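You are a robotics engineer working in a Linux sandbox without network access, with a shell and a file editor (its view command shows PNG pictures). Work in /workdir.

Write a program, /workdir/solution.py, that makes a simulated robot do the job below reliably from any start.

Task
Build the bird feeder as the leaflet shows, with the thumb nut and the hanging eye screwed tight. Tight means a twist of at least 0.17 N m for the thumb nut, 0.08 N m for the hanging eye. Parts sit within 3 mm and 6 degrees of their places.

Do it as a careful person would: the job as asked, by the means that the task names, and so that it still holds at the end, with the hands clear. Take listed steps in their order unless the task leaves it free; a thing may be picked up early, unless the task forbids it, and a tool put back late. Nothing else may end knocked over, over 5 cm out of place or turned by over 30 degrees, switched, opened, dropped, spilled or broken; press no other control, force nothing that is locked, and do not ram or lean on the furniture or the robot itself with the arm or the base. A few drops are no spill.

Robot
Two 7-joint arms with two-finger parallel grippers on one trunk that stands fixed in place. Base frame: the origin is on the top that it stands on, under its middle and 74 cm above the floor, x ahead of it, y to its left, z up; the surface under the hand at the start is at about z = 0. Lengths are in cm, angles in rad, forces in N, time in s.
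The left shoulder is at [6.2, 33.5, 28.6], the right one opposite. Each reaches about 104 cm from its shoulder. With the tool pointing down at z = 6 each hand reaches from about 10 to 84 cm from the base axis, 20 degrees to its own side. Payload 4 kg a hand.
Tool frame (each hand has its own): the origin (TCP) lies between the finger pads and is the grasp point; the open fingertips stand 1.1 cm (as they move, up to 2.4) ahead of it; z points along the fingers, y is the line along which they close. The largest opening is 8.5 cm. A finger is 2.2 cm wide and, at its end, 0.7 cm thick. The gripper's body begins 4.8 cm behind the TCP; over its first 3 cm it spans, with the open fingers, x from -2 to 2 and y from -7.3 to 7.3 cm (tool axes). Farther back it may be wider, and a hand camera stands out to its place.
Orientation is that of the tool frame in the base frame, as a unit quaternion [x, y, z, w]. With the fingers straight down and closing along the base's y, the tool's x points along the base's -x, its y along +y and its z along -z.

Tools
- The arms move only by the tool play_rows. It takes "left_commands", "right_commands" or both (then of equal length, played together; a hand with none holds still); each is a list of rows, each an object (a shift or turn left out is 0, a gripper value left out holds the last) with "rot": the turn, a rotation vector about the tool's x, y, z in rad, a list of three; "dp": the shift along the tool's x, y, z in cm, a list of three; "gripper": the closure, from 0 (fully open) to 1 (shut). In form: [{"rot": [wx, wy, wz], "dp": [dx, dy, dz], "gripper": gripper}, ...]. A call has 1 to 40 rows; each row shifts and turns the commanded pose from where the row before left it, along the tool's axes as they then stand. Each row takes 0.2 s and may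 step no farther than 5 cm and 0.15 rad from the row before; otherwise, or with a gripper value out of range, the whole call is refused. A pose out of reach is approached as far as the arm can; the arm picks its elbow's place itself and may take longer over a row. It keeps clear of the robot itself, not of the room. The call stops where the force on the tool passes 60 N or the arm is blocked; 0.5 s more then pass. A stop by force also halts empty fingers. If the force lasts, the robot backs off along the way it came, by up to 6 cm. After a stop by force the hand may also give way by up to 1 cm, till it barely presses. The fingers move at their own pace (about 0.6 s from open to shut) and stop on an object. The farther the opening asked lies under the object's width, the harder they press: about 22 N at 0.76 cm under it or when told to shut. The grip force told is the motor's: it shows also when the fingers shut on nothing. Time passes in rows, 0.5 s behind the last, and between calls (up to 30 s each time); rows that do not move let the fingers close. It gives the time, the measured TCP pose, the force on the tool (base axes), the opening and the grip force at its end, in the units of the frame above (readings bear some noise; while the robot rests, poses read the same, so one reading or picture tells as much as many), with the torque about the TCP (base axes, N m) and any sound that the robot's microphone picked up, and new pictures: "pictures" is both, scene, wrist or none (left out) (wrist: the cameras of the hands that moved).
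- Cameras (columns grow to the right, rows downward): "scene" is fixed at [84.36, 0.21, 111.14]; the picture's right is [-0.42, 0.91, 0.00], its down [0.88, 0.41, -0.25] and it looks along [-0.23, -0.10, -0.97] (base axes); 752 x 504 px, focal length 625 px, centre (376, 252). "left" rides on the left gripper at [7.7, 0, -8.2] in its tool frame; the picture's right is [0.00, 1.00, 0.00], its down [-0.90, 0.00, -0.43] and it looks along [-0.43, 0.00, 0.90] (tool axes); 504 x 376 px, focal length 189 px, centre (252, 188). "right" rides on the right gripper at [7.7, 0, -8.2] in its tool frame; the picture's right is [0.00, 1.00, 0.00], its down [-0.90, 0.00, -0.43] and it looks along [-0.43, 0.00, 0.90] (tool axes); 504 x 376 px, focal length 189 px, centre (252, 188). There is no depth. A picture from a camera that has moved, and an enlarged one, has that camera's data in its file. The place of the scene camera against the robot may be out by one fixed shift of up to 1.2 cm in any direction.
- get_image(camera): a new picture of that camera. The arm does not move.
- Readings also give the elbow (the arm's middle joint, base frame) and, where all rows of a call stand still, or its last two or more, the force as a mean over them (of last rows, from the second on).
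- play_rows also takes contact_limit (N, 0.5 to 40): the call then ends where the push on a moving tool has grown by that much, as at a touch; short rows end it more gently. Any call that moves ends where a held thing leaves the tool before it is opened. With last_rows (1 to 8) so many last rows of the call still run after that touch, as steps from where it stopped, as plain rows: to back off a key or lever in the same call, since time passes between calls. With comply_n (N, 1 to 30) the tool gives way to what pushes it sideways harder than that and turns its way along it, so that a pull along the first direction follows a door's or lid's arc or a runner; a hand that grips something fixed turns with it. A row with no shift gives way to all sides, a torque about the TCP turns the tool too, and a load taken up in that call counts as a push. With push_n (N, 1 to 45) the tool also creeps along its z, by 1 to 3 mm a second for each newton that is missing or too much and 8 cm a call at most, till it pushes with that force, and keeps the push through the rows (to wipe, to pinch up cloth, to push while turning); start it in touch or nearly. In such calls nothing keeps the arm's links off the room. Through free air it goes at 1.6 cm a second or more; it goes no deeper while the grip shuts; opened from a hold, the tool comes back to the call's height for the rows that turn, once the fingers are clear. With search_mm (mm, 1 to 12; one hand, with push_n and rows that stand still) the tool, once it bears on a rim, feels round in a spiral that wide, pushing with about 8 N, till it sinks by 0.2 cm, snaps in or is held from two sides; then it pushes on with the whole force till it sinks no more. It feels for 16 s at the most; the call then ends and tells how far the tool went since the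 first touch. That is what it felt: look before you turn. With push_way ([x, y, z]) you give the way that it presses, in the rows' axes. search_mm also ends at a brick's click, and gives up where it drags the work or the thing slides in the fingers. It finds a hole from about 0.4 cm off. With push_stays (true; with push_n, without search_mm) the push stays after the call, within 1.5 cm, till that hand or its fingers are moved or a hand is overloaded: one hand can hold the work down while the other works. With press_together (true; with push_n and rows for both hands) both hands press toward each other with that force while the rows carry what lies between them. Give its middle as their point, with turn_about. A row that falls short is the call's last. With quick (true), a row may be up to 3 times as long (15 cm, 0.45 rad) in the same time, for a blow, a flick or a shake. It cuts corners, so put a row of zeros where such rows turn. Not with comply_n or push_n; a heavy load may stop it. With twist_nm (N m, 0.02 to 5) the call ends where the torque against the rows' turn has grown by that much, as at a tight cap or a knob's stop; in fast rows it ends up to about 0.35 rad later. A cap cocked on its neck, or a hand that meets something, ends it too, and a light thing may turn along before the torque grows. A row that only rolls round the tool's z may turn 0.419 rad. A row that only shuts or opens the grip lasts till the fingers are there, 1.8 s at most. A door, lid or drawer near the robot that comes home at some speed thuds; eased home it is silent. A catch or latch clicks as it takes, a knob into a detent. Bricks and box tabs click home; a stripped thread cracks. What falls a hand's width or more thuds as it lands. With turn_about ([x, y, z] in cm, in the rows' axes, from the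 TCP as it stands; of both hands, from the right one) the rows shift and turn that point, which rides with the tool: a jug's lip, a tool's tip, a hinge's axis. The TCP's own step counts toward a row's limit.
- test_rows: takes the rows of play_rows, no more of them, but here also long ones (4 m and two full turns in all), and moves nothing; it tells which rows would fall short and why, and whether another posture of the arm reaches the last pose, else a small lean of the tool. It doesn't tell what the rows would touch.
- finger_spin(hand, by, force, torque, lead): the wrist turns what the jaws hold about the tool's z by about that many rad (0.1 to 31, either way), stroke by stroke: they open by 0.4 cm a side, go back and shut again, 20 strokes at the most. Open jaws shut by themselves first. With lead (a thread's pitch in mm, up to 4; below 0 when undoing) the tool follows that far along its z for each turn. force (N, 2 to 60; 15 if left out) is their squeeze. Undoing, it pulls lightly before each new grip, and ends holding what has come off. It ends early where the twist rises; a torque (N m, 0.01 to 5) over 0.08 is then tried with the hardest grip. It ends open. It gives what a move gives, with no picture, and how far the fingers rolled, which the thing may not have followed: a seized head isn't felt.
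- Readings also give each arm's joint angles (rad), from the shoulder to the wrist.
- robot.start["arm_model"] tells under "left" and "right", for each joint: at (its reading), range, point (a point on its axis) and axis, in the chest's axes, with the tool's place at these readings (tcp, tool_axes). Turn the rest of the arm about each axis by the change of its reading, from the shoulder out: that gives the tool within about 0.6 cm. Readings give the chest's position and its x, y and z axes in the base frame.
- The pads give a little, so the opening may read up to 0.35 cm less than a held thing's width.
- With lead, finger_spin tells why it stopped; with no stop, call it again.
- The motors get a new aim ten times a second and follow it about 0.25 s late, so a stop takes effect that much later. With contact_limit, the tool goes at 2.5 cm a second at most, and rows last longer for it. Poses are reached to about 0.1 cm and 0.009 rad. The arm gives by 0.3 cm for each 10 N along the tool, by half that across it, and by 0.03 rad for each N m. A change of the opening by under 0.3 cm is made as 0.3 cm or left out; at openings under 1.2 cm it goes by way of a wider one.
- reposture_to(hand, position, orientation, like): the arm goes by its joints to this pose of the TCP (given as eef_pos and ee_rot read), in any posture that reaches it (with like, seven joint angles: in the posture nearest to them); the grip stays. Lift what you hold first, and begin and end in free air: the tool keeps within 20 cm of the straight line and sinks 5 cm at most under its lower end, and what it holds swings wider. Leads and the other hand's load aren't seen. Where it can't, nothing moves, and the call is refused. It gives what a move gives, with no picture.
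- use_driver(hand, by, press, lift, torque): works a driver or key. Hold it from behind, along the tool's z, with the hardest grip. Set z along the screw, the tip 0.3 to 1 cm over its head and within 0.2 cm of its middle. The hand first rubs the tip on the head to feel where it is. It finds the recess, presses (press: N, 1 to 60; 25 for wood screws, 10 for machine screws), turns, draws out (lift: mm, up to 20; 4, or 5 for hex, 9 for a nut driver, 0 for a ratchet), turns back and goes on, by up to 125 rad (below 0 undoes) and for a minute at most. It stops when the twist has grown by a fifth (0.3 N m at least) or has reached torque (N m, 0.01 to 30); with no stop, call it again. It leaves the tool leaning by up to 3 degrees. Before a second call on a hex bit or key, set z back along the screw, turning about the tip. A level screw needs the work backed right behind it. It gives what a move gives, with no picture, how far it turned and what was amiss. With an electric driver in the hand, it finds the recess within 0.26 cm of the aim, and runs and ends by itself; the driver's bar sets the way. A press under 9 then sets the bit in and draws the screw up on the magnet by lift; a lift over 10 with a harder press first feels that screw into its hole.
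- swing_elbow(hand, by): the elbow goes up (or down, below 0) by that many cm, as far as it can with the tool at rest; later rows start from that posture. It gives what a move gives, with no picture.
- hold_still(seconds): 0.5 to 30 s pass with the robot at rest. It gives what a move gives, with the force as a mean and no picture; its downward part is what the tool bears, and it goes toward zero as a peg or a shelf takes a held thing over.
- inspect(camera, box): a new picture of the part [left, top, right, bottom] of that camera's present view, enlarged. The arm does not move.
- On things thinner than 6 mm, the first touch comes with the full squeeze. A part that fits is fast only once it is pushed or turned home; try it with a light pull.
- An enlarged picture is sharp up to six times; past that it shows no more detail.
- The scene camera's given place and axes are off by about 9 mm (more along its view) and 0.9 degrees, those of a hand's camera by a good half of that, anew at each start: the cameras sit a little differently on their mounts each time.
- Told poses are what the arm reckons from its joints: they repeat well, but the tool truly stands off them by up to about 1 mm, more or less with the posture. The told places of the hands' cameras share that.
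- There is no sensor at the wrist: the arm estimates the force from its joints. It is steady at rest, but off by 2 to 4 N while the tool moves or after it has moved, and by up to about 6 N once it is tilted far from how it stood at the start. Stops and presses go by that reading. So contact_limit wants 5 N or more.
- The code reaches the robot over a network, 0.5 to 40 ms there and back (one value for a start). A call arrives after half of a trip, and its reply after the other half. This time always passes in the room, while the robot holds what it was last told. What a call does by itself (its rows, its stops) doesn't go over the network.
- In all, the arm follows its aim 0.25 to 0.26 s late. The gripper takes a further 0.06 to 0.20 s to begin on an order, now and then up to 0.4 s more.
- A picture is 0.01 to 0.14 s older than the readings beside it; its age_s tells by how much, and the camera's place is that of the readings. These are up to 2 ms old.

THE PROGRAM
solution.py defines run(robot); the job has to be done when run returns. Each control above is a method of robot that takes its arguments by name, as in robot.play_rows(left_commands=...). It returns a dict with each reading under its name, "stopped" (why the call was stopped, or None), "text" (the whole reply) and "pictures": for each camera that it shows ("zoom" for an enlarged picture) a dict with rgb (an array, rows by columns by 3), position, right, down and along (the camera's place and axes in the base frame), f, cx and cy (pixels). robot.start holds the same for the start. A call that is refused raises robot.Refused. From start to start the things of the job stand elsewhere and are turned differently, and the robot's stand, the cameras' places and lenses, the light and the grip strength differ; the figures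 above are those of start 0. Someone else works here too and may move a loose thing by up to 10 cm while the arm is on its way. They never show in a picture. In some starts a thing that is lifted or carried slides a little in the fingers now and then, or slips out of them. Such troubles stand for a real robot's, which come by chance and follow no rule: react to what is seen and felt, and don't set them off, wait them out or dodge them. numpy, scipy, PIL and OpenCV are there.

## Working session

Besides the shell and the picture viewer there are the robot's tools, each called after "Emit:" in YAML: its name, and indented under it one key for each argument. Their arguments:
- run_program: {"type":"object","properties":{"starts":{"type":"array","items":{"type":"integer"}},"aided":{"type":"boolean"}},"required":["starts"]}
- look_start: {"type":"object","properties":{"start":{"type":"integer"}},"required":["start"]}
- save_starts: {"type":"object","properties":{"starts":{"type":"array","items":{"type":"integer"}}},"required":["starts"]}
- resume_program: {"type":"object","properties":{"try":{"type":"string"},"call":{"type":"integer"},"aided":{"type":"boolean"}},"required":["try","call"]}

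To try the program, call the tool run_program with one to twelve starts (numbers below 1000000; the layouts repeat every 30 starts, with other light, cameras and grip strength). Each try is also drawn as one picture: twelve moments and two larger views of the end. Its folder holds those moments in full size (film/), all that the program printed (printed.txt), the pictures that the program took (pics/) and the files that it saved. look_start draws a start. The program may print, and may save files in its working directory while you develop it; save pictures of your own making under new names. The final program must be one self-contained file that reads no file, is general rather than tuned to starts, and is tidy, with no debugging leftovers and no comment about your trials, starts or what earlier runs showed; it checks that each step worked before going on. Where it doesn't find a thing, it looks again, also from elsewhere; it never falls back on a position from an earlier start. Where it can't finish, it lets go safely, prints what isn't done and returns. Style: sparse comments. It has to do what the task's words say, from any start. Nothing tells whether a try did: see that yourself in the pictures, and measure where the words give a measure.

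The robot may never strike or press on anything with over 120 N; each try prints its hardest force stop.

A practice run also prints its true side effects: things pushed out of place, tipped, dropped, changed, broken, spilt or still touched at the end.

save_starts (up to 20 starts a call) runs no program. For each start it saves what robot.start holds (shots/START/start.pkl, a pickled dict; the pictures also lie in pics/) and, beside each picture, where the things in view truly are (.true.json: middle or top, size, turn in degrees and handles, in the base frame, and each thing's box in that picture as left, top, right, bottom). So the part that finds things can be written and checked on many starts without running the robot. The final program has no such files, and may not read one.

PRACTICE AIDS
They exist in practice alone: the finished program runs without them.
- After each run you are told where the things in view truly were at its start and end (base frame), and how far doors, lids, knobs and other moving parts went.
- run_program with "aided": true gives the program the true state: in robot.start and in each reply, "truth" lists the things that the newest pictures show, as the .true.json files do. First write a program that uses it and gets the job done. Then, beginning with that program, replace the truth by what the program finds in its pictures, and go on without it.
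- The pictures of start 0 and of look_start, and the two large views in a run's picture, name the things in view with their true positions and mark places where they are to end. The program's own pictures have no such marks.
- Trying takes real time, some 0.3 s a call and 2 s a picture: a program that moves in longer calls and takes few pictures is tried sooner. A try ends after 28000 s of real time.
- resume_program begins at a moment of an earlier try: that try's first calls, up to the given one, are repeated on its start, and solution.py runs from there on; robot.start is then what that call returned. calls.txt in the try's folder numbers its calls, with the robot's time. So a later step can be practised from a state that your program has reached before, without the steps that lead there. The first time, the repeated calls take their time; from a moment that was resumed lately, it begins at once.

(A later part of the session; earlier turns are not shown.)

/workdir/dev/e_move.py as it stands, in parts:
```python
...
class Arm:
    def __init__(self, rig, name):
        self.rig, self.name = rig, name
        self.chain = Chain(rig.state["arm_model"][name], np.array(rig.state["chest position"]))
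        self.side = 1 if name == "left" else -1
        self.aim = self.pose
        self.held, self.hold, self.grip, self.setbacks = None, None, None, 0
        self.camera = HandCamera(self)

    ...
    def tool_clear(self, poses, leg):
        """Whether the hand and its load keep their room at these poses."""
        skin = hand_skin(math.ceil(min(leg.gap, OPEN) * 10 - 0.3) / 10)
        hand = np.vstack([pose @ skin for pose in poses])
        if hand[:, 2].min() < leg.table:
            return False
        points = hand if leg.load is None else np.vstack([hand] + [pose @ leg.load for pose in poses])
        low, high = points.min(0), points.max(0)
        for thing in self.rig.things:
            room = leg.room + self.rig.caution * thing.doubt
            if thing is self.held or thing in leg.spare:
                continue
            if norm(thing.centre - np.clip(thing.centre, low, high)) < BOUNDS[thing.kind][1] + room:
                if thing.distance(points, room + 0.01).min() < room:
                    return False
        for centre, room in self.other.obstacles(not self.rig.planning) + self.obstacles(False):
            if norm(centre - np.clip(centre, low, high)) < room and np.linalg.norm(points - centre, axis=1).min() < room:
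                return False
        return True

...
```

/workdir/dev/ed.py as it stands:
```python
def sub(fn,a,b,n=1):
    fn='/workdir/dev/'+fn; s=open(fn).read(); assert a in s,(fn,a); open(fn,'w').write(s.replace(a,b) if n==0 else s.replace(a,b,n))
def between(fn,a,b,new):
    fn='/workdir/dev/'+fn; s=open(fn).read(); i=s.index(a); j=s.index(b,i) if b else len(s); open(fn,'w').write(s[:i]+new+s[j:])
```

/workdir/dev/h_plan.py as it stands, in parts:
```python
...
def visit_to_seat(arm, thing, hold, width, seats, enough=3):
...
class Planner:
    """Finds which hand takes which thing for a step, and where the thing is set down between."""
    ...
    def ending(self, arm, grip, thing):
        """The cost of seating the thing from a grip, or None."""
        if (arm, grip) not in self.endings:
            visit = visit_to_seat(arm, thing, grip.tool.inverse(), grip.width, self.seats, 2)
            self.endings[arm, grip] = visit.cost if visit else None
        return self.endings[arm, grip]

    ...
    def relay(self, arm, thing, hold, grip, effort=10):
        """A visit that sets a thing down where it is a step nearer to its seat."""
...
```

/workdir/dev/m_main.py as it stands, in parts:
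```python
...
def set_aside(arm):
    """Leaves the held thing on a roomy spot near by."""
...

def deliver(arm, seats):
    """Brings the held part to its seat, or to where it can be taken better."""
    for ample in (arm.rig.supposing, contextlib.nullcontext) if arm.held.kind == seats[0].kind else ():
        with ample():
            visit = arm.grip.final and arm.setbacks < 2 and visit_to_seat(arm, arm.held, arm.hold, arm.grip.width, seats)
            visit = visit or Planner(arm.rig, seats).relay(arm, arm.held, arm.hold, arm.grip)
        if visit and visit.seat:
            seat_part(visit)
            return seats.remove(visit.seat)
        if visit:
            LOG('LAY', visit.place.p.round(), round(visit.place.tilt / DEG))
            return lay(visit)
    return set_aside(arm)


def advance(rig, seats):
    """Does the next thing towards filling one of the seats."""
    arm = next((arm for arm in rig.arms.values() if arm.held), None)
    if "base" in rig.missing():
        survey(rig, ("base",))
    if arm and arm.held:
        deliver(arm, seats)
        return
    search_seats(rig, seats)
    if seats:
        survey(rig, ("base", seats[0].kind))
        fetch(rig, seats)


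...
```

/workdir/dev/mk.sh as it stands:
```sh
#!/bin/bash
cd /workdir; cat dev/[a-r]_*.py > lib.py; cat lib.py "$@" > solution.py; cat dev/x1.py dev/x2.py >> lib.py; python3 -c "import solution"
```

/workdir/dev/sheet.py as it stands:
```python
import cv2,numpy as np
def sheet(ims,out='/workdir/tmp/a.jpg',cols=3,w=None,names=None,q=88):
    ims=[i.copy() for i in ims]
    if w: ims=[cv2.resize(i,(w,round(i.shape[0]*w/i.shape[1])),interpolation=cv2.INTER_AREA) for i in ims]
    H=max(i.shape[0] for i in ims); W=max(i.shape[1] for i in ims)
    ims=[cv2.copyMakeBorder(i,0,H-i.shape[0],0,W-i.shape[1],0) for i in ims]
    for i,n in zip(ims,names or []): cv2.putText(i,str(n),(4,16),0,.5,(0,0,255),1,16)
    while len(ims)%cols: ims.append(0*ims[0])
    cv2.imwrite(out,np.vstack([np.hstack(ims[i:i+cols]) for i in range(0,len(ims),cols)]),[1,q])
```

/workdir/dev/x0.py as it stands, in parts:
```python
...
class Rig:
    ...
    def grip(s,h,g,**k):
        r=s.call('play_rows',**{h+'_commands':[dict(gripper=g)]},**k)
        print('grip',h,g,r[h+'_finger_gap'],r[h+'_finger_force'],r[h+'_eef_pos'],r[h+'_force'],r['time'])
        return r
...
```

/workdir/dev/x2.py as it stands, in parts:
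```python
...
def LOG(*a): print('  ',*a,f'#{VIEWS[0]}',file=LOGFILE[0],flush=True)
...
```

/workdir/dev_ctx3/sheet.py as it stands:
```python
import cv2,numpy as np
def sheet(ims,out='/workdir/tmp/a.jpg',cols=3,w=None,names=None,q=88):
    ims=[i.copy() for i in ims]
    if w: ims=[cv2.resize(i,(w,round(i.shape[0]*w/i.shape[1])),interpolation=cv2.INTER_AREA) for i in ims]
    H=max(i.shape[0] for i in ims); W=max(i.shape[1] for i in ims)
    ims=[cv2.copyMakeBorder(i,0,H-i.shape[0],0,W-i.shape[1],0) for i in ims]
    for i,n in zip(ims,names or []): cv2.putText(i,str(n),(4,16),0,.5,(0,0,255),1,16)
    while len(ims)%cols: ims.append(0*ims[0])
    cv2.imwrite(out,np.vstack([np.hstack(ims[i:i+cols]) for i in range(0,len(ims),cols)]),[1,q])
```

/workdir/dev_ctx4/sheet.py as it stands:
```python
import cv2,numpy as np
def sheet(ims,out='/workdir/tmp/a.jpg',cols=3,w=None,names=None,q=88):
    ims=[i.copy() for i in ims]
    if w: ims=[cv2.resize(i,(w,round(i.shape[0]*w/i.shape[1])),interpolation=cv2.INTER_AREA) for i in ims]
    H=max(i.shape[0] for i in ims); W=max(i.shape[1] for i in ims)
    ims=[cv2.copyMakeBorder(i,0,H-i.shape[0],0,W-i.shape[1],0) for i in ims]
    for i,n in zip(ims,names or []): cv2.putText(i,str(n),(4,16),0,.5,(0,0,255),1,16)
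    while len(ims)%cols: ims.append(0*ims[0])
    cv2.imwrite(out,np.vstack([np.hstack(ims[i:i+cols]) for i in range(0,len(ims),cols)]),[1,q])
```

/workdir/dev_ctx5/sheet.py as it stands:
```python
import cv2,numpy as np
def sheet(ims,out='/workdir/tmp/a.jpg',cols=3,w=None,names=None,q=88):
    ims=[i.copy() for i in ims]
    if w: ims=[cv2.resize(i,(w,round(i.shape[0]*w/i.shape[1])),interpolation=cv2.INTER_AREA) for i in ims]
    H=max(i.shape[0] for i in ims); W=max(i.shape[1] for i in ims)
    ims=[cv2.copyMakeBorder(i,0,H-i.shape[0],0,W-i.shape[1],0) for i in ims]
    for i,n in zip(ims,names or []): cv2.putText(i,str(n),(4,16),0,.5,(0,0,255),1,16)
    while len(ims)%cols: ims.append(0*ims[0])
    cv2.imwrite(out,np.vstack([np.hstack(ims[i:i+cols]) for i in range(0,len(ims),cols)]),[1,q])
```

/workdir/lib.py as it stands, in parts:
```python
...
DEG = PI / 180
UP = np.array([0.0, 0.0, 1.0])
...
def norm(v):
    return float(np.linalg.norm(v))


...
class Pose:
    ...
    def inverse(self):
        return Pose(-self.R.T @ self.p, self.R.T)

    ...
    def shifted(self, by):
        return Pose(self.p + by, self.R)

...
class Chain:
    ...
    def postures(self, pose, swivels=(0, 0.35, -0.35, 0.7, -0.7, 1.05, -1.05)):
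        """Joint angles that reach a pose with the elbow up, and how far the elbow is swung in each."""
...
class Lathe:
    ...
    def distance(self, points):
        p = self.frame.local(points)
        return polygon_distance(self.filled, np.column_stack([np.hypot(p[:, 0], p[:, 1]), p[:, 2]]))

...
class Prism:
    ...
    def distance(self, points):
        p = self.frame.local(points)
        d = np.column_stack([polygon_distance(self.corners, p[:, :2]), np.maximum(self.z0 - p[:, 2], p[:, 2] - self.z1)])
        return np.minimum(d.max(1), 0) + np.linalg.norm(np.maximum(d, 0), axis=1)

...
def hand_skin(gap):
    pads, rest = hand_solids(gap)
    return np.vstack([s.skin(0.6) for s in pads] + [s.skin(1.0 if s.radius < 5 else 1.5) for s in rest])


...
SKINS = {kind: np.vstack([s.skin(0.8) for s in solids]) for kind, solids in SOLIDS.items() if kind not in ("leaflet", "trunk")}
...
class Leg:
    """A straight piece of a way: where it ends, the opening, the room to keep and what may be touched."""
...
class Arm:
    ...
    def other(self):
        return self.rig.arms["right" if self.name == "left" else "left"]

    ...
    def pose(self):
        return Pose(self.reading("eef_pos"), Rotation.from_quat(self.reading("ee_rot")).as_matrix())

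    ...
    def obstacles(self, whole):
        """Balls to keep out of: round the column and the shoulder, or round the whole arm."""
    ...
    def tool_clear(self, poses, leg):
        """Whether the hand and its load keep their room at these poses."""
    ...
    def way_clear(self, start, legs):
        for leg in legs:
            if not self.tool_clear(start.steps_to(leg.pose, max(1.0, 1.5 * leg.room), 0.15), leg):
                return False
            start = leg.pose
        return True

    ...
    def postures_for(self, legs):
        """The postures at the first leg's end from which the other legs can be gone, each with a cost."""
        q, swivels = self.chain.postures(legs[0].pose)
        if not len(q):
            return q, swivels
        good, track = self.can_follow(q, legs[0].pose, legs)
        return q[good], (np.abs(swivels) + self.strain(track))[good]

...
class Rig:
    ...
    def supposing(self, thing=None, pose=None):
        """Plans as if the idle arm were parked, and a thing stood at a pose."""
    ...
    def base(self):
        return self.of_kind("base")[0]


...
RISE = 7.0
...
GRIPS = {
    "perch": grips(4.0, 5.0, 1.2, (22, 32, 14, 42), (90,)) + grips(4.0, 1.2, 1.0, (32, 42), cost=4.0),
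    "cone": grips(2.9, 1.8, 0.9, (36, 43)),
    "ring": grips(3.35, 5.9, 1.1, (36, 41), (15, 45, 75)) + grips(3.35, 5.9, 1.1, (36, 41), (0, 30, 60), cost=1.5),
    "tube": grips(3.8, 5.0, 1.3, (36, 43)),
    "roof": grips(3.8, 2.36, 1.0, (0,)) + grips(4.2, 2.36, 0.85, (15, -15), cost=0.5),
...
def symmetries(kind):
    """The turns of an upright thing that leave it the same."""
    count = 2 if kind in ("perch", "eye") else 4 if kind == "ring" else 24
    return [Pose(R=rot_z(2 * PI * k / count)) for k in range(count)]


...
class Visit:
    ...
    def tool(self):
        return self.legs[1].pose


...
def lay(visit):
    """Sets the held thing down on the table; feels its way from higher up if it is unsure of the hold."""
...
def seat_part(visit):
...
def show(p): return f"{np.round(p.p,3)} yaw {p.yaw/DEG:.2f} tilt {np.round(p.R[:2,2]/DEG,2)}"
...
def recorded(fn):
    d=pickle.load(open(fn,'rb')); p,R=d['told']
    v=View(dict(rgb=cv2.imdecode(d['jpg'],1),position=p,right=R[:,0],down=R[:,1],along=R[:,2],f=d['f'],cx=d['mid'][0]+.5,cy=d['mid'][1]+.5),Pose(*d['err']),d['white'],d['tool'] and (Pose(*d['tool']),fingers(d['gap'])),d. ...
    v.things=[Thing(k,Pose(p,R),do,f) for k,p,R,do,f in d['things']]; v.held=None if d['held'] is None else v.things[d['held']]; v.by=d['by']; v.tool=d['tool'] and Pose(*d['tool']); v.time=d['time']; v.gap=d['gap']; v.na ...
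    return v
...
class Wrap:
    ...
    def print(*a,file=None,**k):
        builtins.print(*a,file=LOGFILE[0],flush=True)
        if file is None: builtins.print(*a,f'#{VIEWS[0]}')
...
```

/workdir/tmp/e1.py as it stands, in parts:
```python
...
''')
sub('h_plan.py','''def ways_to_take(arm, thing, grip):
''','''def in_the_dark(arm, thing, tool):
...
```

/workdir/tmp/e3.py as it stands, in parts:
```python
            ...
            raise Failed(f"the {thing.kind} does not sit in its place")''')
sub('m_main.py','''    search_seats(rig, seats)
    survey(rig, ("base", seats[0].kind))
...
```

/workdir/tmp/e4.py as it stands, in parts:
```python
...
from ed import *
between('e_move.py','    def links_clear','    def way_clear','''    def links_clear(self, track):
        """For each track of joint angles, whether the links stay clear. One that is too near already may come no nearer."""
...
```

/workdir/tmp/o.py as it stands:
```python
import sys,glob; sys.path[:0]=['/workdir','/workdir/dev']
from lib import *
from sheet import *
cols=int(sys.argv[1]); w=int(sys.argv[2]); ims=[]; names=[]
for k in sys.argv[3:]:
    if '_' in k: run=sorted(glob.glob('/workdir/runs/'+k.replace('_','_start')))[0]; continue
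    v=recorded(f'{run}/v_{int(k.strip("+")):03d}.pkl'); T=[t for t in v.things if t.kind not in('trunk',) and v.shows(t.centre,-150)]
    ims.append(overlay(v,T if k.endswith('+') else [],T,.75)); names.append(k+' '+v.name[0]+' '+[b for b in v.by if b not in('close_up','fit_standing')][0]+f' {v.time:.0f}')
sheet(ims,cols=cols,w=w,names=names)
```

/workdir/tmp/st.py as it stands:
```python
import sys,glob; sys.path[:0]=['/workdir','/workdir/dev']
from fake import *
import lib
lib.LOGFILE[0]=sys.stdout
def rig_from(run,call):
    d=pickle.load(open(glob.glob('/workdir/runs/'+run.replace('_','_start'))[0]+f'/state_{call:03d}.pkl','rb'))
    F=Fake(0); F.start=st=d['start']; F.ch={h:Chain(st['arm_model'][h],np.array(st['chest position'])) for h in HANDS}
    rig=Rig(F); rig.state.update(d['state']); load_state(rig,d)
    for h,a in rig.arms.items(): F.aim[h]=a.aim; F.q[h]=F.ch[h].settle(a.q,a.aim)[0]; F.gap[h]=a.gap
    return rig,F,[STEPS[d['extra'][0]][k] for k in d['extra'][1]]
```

```bash
cd /workdir && sed -n '136,144p;322,345p;367,396p;465,505p' runs/038_start329/log.txt | grep -v "hop\|confirm\|spots" | cut -c1-130; python3 tmp/o.py 4 400 038_329 324+ 325+ 326+ 327
```

```text
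   TAKE perch right [-3. 15.  4.] False 1.0 259.6 #113
   loose perch 0.96 280 [-0.   -0.03 -0.02] #116
   loose perch 0.91 368 [-0.    0.02 -0.03] #117
   closed 1.2 0.87 [ 0.02 -0.01  0.02] #118
   hold 0.89 [0.   0.01 0.02] [-0.  -0.1  0.1] 1.2 #119
   -- call 247 t 270.4 #119
   LAY [-3. 15.  0.] 0 #119
   hold 0.9 [-0.01  0.   -0.01] [-0.   0.1  0. ] 1.2 #122
   -- call 258 t 278.8 #123
   TAKE ring right [ 6. 17.  2.] False 1.0 647.1 #316
   loose ring 0.73 625 [-0.12 -0.05 -0.08] #319
   port 22.8 1.33 #319
   -- call 717 t 655.1 #319
   TAKE ring right [ 6. 17.  2.] False 1.0 655.1 #320
   loose ring 0.74 627 [-0.    0.04 -0.07] #323
   port 0.1 1.15 #323
   loose ring 0.71 486 [-0.03  0.01 -0.02] #324
   port -0.3 2.0 #324
   closed 5.67 0.73 [ 0.02 -0.05  0.05] #325
   port 1.9 0.0 #326
   hold 0.1 [-0.  0.  0.] [ 0. -0. -0.] 5.73 #326
Setback: the ring does not sit right in the fingers.
    #326
   -- call 731 t 667.6 #326
   LAY [ 3. 15.  0.] 0 #326
   stopped: stopped in row 1 (right hand): the held thing left the tool; the commanded pose is now the measured one #326
Setback: the ring slipped out of the fingers.
    #326
   -- call 733 t 669.1 #326
   TAKE ring right [-2. 12.  2.] False 1.0 728.3 #345
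   loose ring 0.8 631 [-0.05 -0.01 -0.12] #348
   port 0.6 1.0 #348
   loose ring 0.78 491 [ 0.05 -0.01 -0.05] #349
   port 0.3 1.0 #349
   closed 5.67 0.7 [ 0.01 -0.05  0.11] #350
   port -0.1 1.0 #351
   hold 0.75 [ 0.01 -0.    0.01] [0.  0.1 0. ] 5.67 #351
   -- call 784 t 741.6 #351
   base 0.94 [0.029 0.01  0.014] #353
   port 0.1 1.0 #354
   hold 0.77 [ 0.02 -0.   -0.03] [-0.1  0.7 -0.1] 5.67 #354
   base 0.95 [-0.003  0.01   0.006] #355
   lower [-0.1   0.04 -0.11] [-0.5  1.3  1.2] #355
   lower [-0.01  0.11  0.15] [-2.   0.7  5.6] #355
   port -4.4 0.55 #356
   hold 0.77 [0.06 0.02 0.07] [ 2.5 -3.2  3.6] 5.67 #356
   lower [-0.01  0.06 -0.08] [-2.   0.9  4.6] #356
   port 4.4 0.49 #357
   hold 0.72 [-0.01  0.    0.  ] [-2.5 -0.1 -3.7] 5.67 #357
   lower [-0.02  0.03 -0.07] [-2.8  0.7  2.4] #357
   port -1.3 0.67 #358
   hold 0.74 [-0.04 -0.05  0.  ] [ 0.8 -0.2  0.8] 5.67 #358
   after 0.78 [ 0.06  0.07 -0.07] 0.5 t 787.1 #359
   -- call 817 t 787.1 #359
   TAKE roof left [59. 51.  3.] False 1.0 946.0 #403
   loose roof 0.86 469 [ 0.18 -0.04 -0.09] #406
   loose roof 0.79 511 [-0.01  0.   -0.07] #407
   closed 2.31 0.8 [0.02 0.03 0.07] #408
   hold 0.81 [ 0.03  0.02 -0.  ] [-0.1  0.2  0. ] 2.31 #409
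   -- call 956 t 965.9 #409
   stopped: stopped in row 5 (left hand): the held thing left the tool; the commanded pose is now the measured one #409
   heard: thud #409
Setback: the roof slipped out of the fingers.
    #409
   -- call 958 t 968.2 #409
   TAKE roof left [59. 52.  3.] False 1.0 968.2 #411
   loose roof 0.89 465 [ 0.17 -0.04 -0.11] #414
   loose roof 0.78 509 [-0.    0.01 -0.09] #415
   closed 2.28 0.77 [0.02 0.02 0.09] #416
   hold 0.81 [-0.01 -0.    0.03] [ 0.  0. -0.] 2.28 #417
   -- call 973 t 979.0 #417
   stopped: stopped in row 4 (left hand): the held thing left the tool; the commanded pose is now the measured one #417
   heard: thud #417
Setback: the roof slipped out of the fingers.
    #417
   -- call 975 t 981.0 #417
   TAKE roof left [62. 51.  3.] False 1.0 981.0 #419
   loose roof 0.87 465 [ 0.16 -0.04 -0.09] #422
   loose roof 0.76 515 [ 0.    0.02 -0.08] #423
   closed 2.37 0.76 [0.02 0.03 0.08] #424
   hold 0.81 [ 0.02 -0.01 -0.  ] [ 0.1  0.  -0. ] 2.37 #425
   -- call 990 t 990.8 #425
   base 0.92 [ 0.076 -0.013  0.047] #427
   hold 0.78 [ 0.29 -0.01  0.63] [-0.1  0.8  0. ] 2.19 #428
   lower [ 0.03  0.01 -0.19] [-0.1 -0.2 -1.2] #428
   hold 0.79 [ 0.02 -0.    0.02] [ 0.  0. -0.] 2.19 #429
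   lower [ 0.03 -0.01 -0.09] [ 0.7  1.  -0.4] #429
   lower [ 0.08 -0.04 -0.04] [-0.6  0.2 -0.9] #429
   hold 0.78 [-0.02  0.01  0.01] [-0.1 -0.3  0. ] 2.19 #430
   after 0.86 [-0.02 -0.   -0.16] 0.3 t 1013.0 #431
   -- call 1008 t 1013.0 #431
```

View /workdir/tmp/a.jpg

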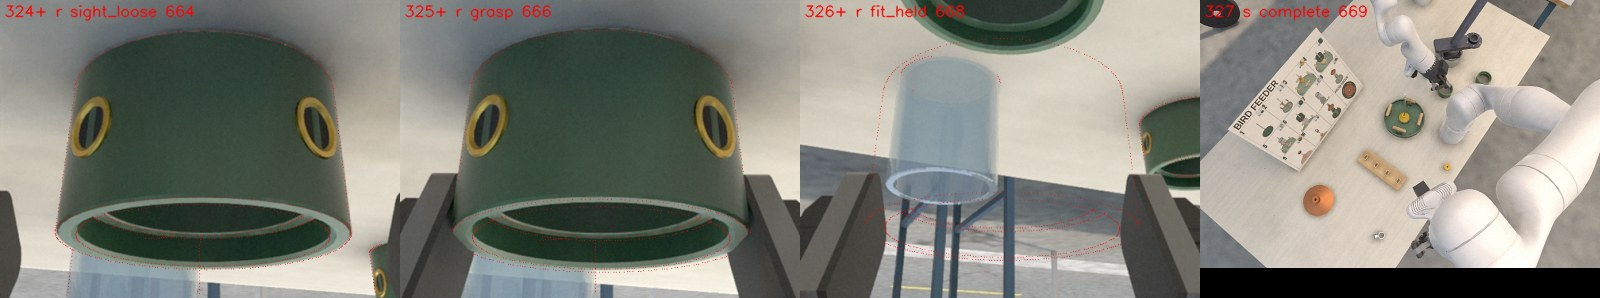

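```bash
cd /workdir/tmp && cat > q.py <<'E'
from st import *
rig,F,seats=rig_from('038_329',247); a=rig.arms['right']; t=a.held
print(len(seats), show(a.hold), show(a.grip.tool.inverse()), a.grip.width, a.grip.cost)
def why(arm,hold,width):
    for seat in seats:
        for sy in symmetries('perch'):
            place=rig.base.pose@seat.pose@sy; tool=place@hold.inverse()
            legs = [Leg(tool.shifted(RISE * UP), width, 1.0, hold @ SKINS[seat.kind], (t,)),Leg(tool, width + 1.0, 0.2, spare=(t,)),Leg(tool @ Pose((0, 0, -6)), width + 1.0, 0.2, spare=(t,))]
            sp=lambda p:round(norm(p.p-arm.chain.wrist*p.R[:,2]-arm.chain.shoulder),1)
            print('   ',tool.p.round(1),'span',sp(tool),sp(legs[0].pose),sp(legs[2].pose),'clear',arm.tool_clear([tool],legs[1]),len(arm.chain.postures(tool)[0]),len(arm.postures_for(legs)[1]),arm.way_clear(legs[0].pose,legs))
print(a.chain.upper+a.chain.fore)
with rig.supposing():
    why(a,a.hold,a.grip.width)
    for arm in rig.arms.values():
        for g in GRIPS['perch']: print(arm.name,g.width,g.cost); why(arm,g.tool.inverse(),g.width)
E
OMP_NUM_THREADS=1 python3 q.py
```

```text
1 [2.423 0.001 5.046] yaw 179.87 tilt [-30.37  -0.15] [2.12  0.    4.832] yaw 0.00 tilt [-30.36   0.  ] 1.2 4.0
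73.51112367323044
    [18.  27.7  6.4] span 77.9 78.5 81.4 clear True 0 0 False
    [17.4 26.6  6.4] span 45.4 46.6 43.3 clear True 26 12 False
left 5.0 0.0
    [18.  27.   5.6] span 25.6 28.0 29.4 clear False 0 0 False
    [17.4 27.3  5.6] span 5.8 12.8 11.4 clear False 0 0 False
left 5.0 0.25
    [18.1 27.   5.6] span 30.1 31.6 34.1 clear False 23 0 False
    [17.3 27.4  5.6] span 5.0 10.9 10.9 clear False 0 0 False
left 5.0 0.5
    [17.9 27.1  5.7] span 21.9 25.1 25.7 clear False 0 0 False
    [17.5 27.3  5.7] span 8.9 15.1 13.5 clear False 0 0 False
left 5.0 0.75
    [18.2 26.9  5.5] span 34.3 35.0 38.6 clear False 21 22 False
    [17.1 27.5  5.5] span 8.3 10.8 13.0 clear False 0 0 False
left 1.2 4.0
    [17.3 26.5  6. ] span 21.7 23.9 25.6 clear True 0 0 True
    [18.  27.9  6. ] span 22.0 24.2 25.8 clear True 0 0 True
left 1.2 4.25
    [17.2 26.3  5.9] span 25.2 26.2 29.1 clear True 0 0 True
    [18.1 28.   5.9] span 25.4 26.4 29.3 clear True 0 0 True
right 5.0 0.0
    [18.  27.   5.6] span 59.3 60.4 60.0 clear False 24 0 False
    [17.4 27.3  5.6] span 65.9 66.9 67.6 clear False 24 0 False
right 5.0 0.25
    [18.1 27.   5.6] span 58.9 59.7 59.5 clear False 24 0 False
    [17.3 27.4  5.6] span 68.1 68.7 70.1 clear False 22 0 False
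right 5.0 0.5
    [17.9 27.1  5.7] span 60.0 61.2 60.8 clear False 24 0 False
    [17.5 27.3  5.7] span 64.3 65.4 65.7 clear False 24 0 False
right 5.0 0.75
    [18.2 26.9  5.5] span 59.0 59.4 59.5 clear False 24 24 False
    [17.1 27.5  5.5] span 70.3 70.6 72.7 clear False 20 0 False
right 1.2 4.0
    [17.3 26.5  6. ] span 45.2 46.3 43.1 clear True 26 12 True
    [18.  27.9  6. ] span 78.0 78.6 81.5 clear True 0 0 True
right 1.2 4.25
    [17.2 26.3  5.9] span 40.9 41.6 37.6 clear True 24 14 True
    [18.1 28.   5.9] span 82.3 82.6 86.4 clear True 0 0 True
```

```bash
cd /workdir/tmp && cat > q.py <<'E'
from st import *
rig,F,seats=rig_from('038_329',247); a=rig.arms['right']; t=a.held
for name,hold,k in (('real',a.hold,1),('nominal',a.grip.tool.inverse(),0),('42',GRIPS['perch'][-1].tool.inverse(),0)):
    tool=rig.base.pose@seats[0].pose@symmetries('perch')[k]@hold.inverse()
    for nm,p in (('top',tool.shifted(7*UP)),('mid',tool.shifted(3.5*UP)),('at',tool),('back',tool@Pose((0,0,-6)))):
        P=p@hand_skin(2.2)
        print(name,nm,'balls',round(min(np.linalg.norm(P-c,axis=1).min()-r for c,r in a.other.obstacles(False)),2),min((round(o.distance(P,5).min(),2),o.kind) for o in rig.things if o is not t))
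E
OMP_NUM_THREADS=1 python3 q.py; grep -n "" ../runs/038_start329/calls.txt | sed -n 1,3p | cut -c1-200; cd ..; python3 - <<'E'
import sys; sys.path[:0]=['/workdir','/workdir/dev']
from lib import *
for k in (116,117,118,119,292,293,294):
    v=recorded(f'/workdir/runs/038_start329/v_{k}.pkl'); t=min(v.things,key=lambda t:norm(t.centre-v.tool.p)); print(k,v.by[:2],v.tool.p.round(2),show(t.pose))
E
```

```text
real top balls -0.25 (1.11, 'base')
real mid balls 0.96 (1.11, 'base')
real at balls 0.91 (1.11, 'base')
real back balls 2.67 (3.6, 'base')
nominal top balls 0.06 (1.2, 'base')
nominal mid balls 1.1 (1.2, 'base')
nominal at balls 1.0 (1.2, 'base')
nominal back balls 2.93 (3.71, 'base')
42 top balls 1.51 (1.54, 'base')
42 mid balls 1.72 (1.54, 'base')
42 at balls 1.72 (1.32, 'base')
42 back balls 3.94 (3.62, 'perch')
1:1 1.0 s play_rows
2:2 2.3 s play_rows
3:3 2.3 s test_rows
116 ['close_up', 'sight_loose'] [-2.44 15.08 12.38] [-3.054 15.059  0.   ] yaw -179.82 tilt [0. 0.]
117 ['close_up', 'sight_loose'] [-2.42 15.03  5.52] [-3.058 15.033  0.   ] yaw -179.71 tilt [0. 0.]
118 ['close_up', 'fit_standing'] [-2.42 15.04  5.52] [-3.059 15.055  0.   ] yaw -179.77 tilt [0. 0.]
119 ['close_up', 'fit_held'] [-2.38 15.03 12.51] [-2.998 15.065  6.964] yaw -179.68 tilt [-0.08 -0.18]
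292 ['close_up', 'sight_loose'] [-2.23 14.93 12.25] [-2.998 14.985  0.   ] yaw -179.75 tilt [0. 0.]
293 ['close_up', 'sight_loose'] [-2.21 15.06  5.21] [-2.988 15.074  0.   ] yaw -179.45 tilt [0. 0.]
294 ['close_up', 'fit_standing'] [-2.2  15.06  5.23] [-2.991 15.055 -0.   ] yaw -179.54 tilt [0. 0.]
```

```bash
cd /workdir && python3 - <<'E'
import sys; sys.path.insert(0,'/workdir/dev')
from ed import *
sub('e_move.py','''        for centre, room in self.other.obstacles(not self.rig.planning) + self.obstacles(False):
''','''        for centre, radius in self.other.obstacles(not self.rig.planning) + self.obstacles(False):
            room = radius + 0.5 * self.rig.planning * self.rig.caution
''')
sub('e_move.py','''        self.held, self.hold, self.grip, self.setbacks = None, None, None, 0
''','''        self.held, self.hold, self.grip, self.setbacks, self.vain_grips = None, None, None, 0, []
''')
sub('h_plan.py','''visit.cost if visit else None''','''visit.cost + arm.vain_grips.count(grip) if visit else None''')
between('m_main.py','def deliver','def advance','''def deliver(arm, seats):
    """Brings the held part to its seat, or else to where it can be taken better; with ample room if there is any."""
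    def to_seat():
        return arm.grip.final and arm.setbacks < 2 and visit_to_seat(arm, arm.held, arm.hold, arm.grip.width, seats)

    def to_table():
        return Planner(arm.rig, seats).relay(arm, arm.held, arm.hold, arm.grip)

    plans = (to_seat, to_table) if arm.held.kind == seats[0].kind else ()
    for plan, ample in itertools.product(plans, (arm.rig.supposing, contextlib.nullcontext)):
        with ample():
            visit = plan()
        if visit and visit.seat:
            seat_part(visit)
            return seats.remove(visit.seat)
        if visit:
            LOG('LAY', visit.place.p.round(), round(visit.place.tilt / DEG))
            arm.vain_grips.append(arm.grip)
            return lay(visit)
    return set_aside(arm)


''')
E
bash dev/mk.sh dev/x1.py dev/x2.py dev/t_all.py; grep -B6 -A6 "no free way" runs/038_start321/log.txt | cut -c1-200; bash tmp/all.sh tmp/plan.py 330
```

```text
   hop 0.05 0.03 68.7 #33
   hop 0.01 0.07 71.4 #33
   hop 0.0 0.05 74.0 #33
   cal left base 5 0.6 [-0.11  0.29  0.6 ] [ 38.802 -10.751   0.   ] yaw 7.64 tilt [0. 0.] 89.1 #46
   -- call 85 t 89.1 #46
   TAKE perch left [ 18. -30.   4.] False 1.0 89.1 #47
Setback: no free way to the place.
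    #47
   -- call 88 t 94.9 #47
   TAKE perch left [ 18. -30.   4.] False 1.0 94.9 #48
   hop 0.01 0.06 119.3 #48
   hop 0.03 0.06 121.7 #48
   hop 0.04 0.07 123.6 #48
0 pe:r> pe:r> pe:r> pe:r> co:r> ri:r> tu:r*> ri:r> tu:r> ro:r> nu:r> ey:r_r*^r>* sim 283 cpu 17
1 pe:r*> pe:r> pe:r> pe:r>* co:r> ri:r*>* tu:r*> ri:r*>* tu:r*> ro:r> nu:r> ey:l*^r> sim 457 cpu 19
2 pe:r> pe:r> pe:r> pe:r>* co:r*> ri:r*>* tu:r> ri:r> tu:r> ro:r^r> nu:r> ey:r_*r^r*> sim 344 cpu 20
3 pe:r> pe:r> pe:r> pe:r> co:r> ri:r> tu:r> ri:r*>* tu:r> ro:r> nu:r>* ey:r_l^l> sim 283 cpu 18
4 pe:l> pe:l> pe:l> pe:l> co:l> ri:l*> tu:l> ri:l> tu:l> ro:l> nu:l> ey:l_l^l> sim 220 cpu 16
5 pe:r> pe:r*> pe:r> pe:r> co:r> ri:r*> tu:r> ri:r*>* tu:r> ro:r> nu:l>* ey:r_r^*r*> sim 504 cpu 22
6 pe:l> pe:l>* pe:r> pe:r> co:r> ri:r> tu:r*> ri:r> tu:r> ro:r> nu:r> ey:r^*r*> sim 343 cpu 17
7 pe:r*> pe:r> pe:r> pe:r^l> co:l*> ri:l>* tu:l> ri:l> tu:l> ro:r> nu:r>* ey:l^r> sim 357 cpu 17
8 pe:r> pe:r> pe:r> pe:r>* co:r*> ri:r>* tu:r*> ri:r> tu:r> ro:r> nu:r> ey:r_r^r>* sim 302 cpu 19
9 pe:r> pe:r> pe:l> pe:r>* co:r*> ri:r>* tu:r*> ri:r> tu:r> ro:r> nu:r*^*r> ey:r^*r>* sim 446 cpu 24
10 pe:r> pe:r> pe:r> pe:r*> co:r> ri:r*> tu:r*> ri:r> tu:r> ro:r> nu:r>* ey:r_*l^l> sim 359 cpu 20
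11 pe:r> pe:r> pe:r> pe:r>* co:r> ri:r*> tu:r*> ri:r*>* tu:r> ro:r> nu:r>* ey:r*^*r*> sim 512 cpu 20
12 pe:r> pe:r*> pe:r> pe:l> co:l>* ri:l>* tu:l> ri:l> tu:l> ro:r> nu:r>* ey:r_r*^r>* sim 374 cpu 18
13 pe:r> pe:r> pe:r> pe:r> co:r> ri:r> tu:r> ri:r*> tu:r> ro:r>* nu:r> ey:r_*l^l>* sim 360 cpu 21
14 pe:r>* pe:r> pe:r> pe:r>* co:r> ri:r*> tu:r> ri:r> tu:r> ro:r> nu:l>* ey:l*^*l*>* sim 477 cpu 20
15 pe:r> pe:r> pe:r*>* pe:l>* co:l> ri:l> tu:l> ri:r>* tu:r> ro:r> nu:r> ey:r*^*r*> sim 447 cpu 19
16 pe:r> pe:r*> pe:l>* pe:l> co:l> ri:l> tu:l> ri:r*> tu:r> ro:l> nu:l*^*r> ey:l_r*^*r*> sim 510 cpu 24
17 pe:r>* pe:r*> pe:r>* pe:l*> co:l> ri:l> tu:l*> ri:l> tu:l> ro:r>* nu:r>* ey:r^*r>* sim 546 cpu 21
18 pe:r> pe:r>* pe:l> pe:l> co:l> ri:l> tu:l> ri:l> tu:l> ro:l> nu:l> ey:l^*l*> sim 326 cpu 14
19 pe:r*> pe:r>* pe:r> pe:r> co:r*>* ri:r>* tu:r> ri:r> tu:r> ro:r> nu:r> ey:r^*r*> sim 437 cpu 17
20 pe:r> pe:r*> pe:r> pe:l> co:l> ri:l> tu:l> ri:l>* tu:l> ro:r> nu:r>* ey:r_*r*^*r>* sim 470 cpu 20
21 pe:r> pe:r> pe:r> pe:l[no free way to the place perch [ 18. -30.  12.]] pe:r> co:r> ri:r> tu:r> ri:r> tu:r> ro:l> nu:r> ey:r_r^r>* sim 247 cpu 37
22 pe:l> pe:l> pe:l> pe:r>* co:r> ri:r> tu:r> ri:r> tu:r> ro:r> nu:r> ey:r*^*r> sim 346 cpu 15
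23 pe:r> pe:r> pe:r> pe:r^l> co:l*> ri:l>* tu:l> ri:l*> tu:l> ro:r> nu:r>* ey:l*^r> sim 351 cpu 18
24 pe:r> pe:r> pe:r> pe:r> co:r> ri:r*> tu:r> ri:r> tu:r> ro:r> nu:r> ey:r*^*r>* sim 337 cpu 14
25 pe:l> pe:l> pe:l> pe:r> co:r*> ri:r> tu:r> ri:r> tu:r*> ro:l> nu:l^*l>* ey:l_*l^l>* sim 435 cpu 21
26 pe:l>* pe:l>* pe:l> pe:l*>* co:l*> ri:l> tu:l*> ri:l*> tu:l> ro:l> nu:l> ey:l^l> sim 385 cpu 13
27 pe:r> pe:r> pe:r> pe:l> co:l> ri:l> tu:l> ri:l> tu:l> ro:r> nu:r> ey:r*^*r> sim 265 cpu 14
28 pe:r> pe:r> pe:r> pe:l> co:l> ri:l> tu:l> ri:l> tu:l> ro:r>* nu:r> ey:r_r^*r*> sim 306 cpu 19
29 pe:l> pe:l> pe:l> pe:l^r*>* co:r*>* ri:r> tu:r*>* ri:l*>* tu:l> ro:l> nu:l*^l> ey:l^l>* sim 690 cpu 41
```

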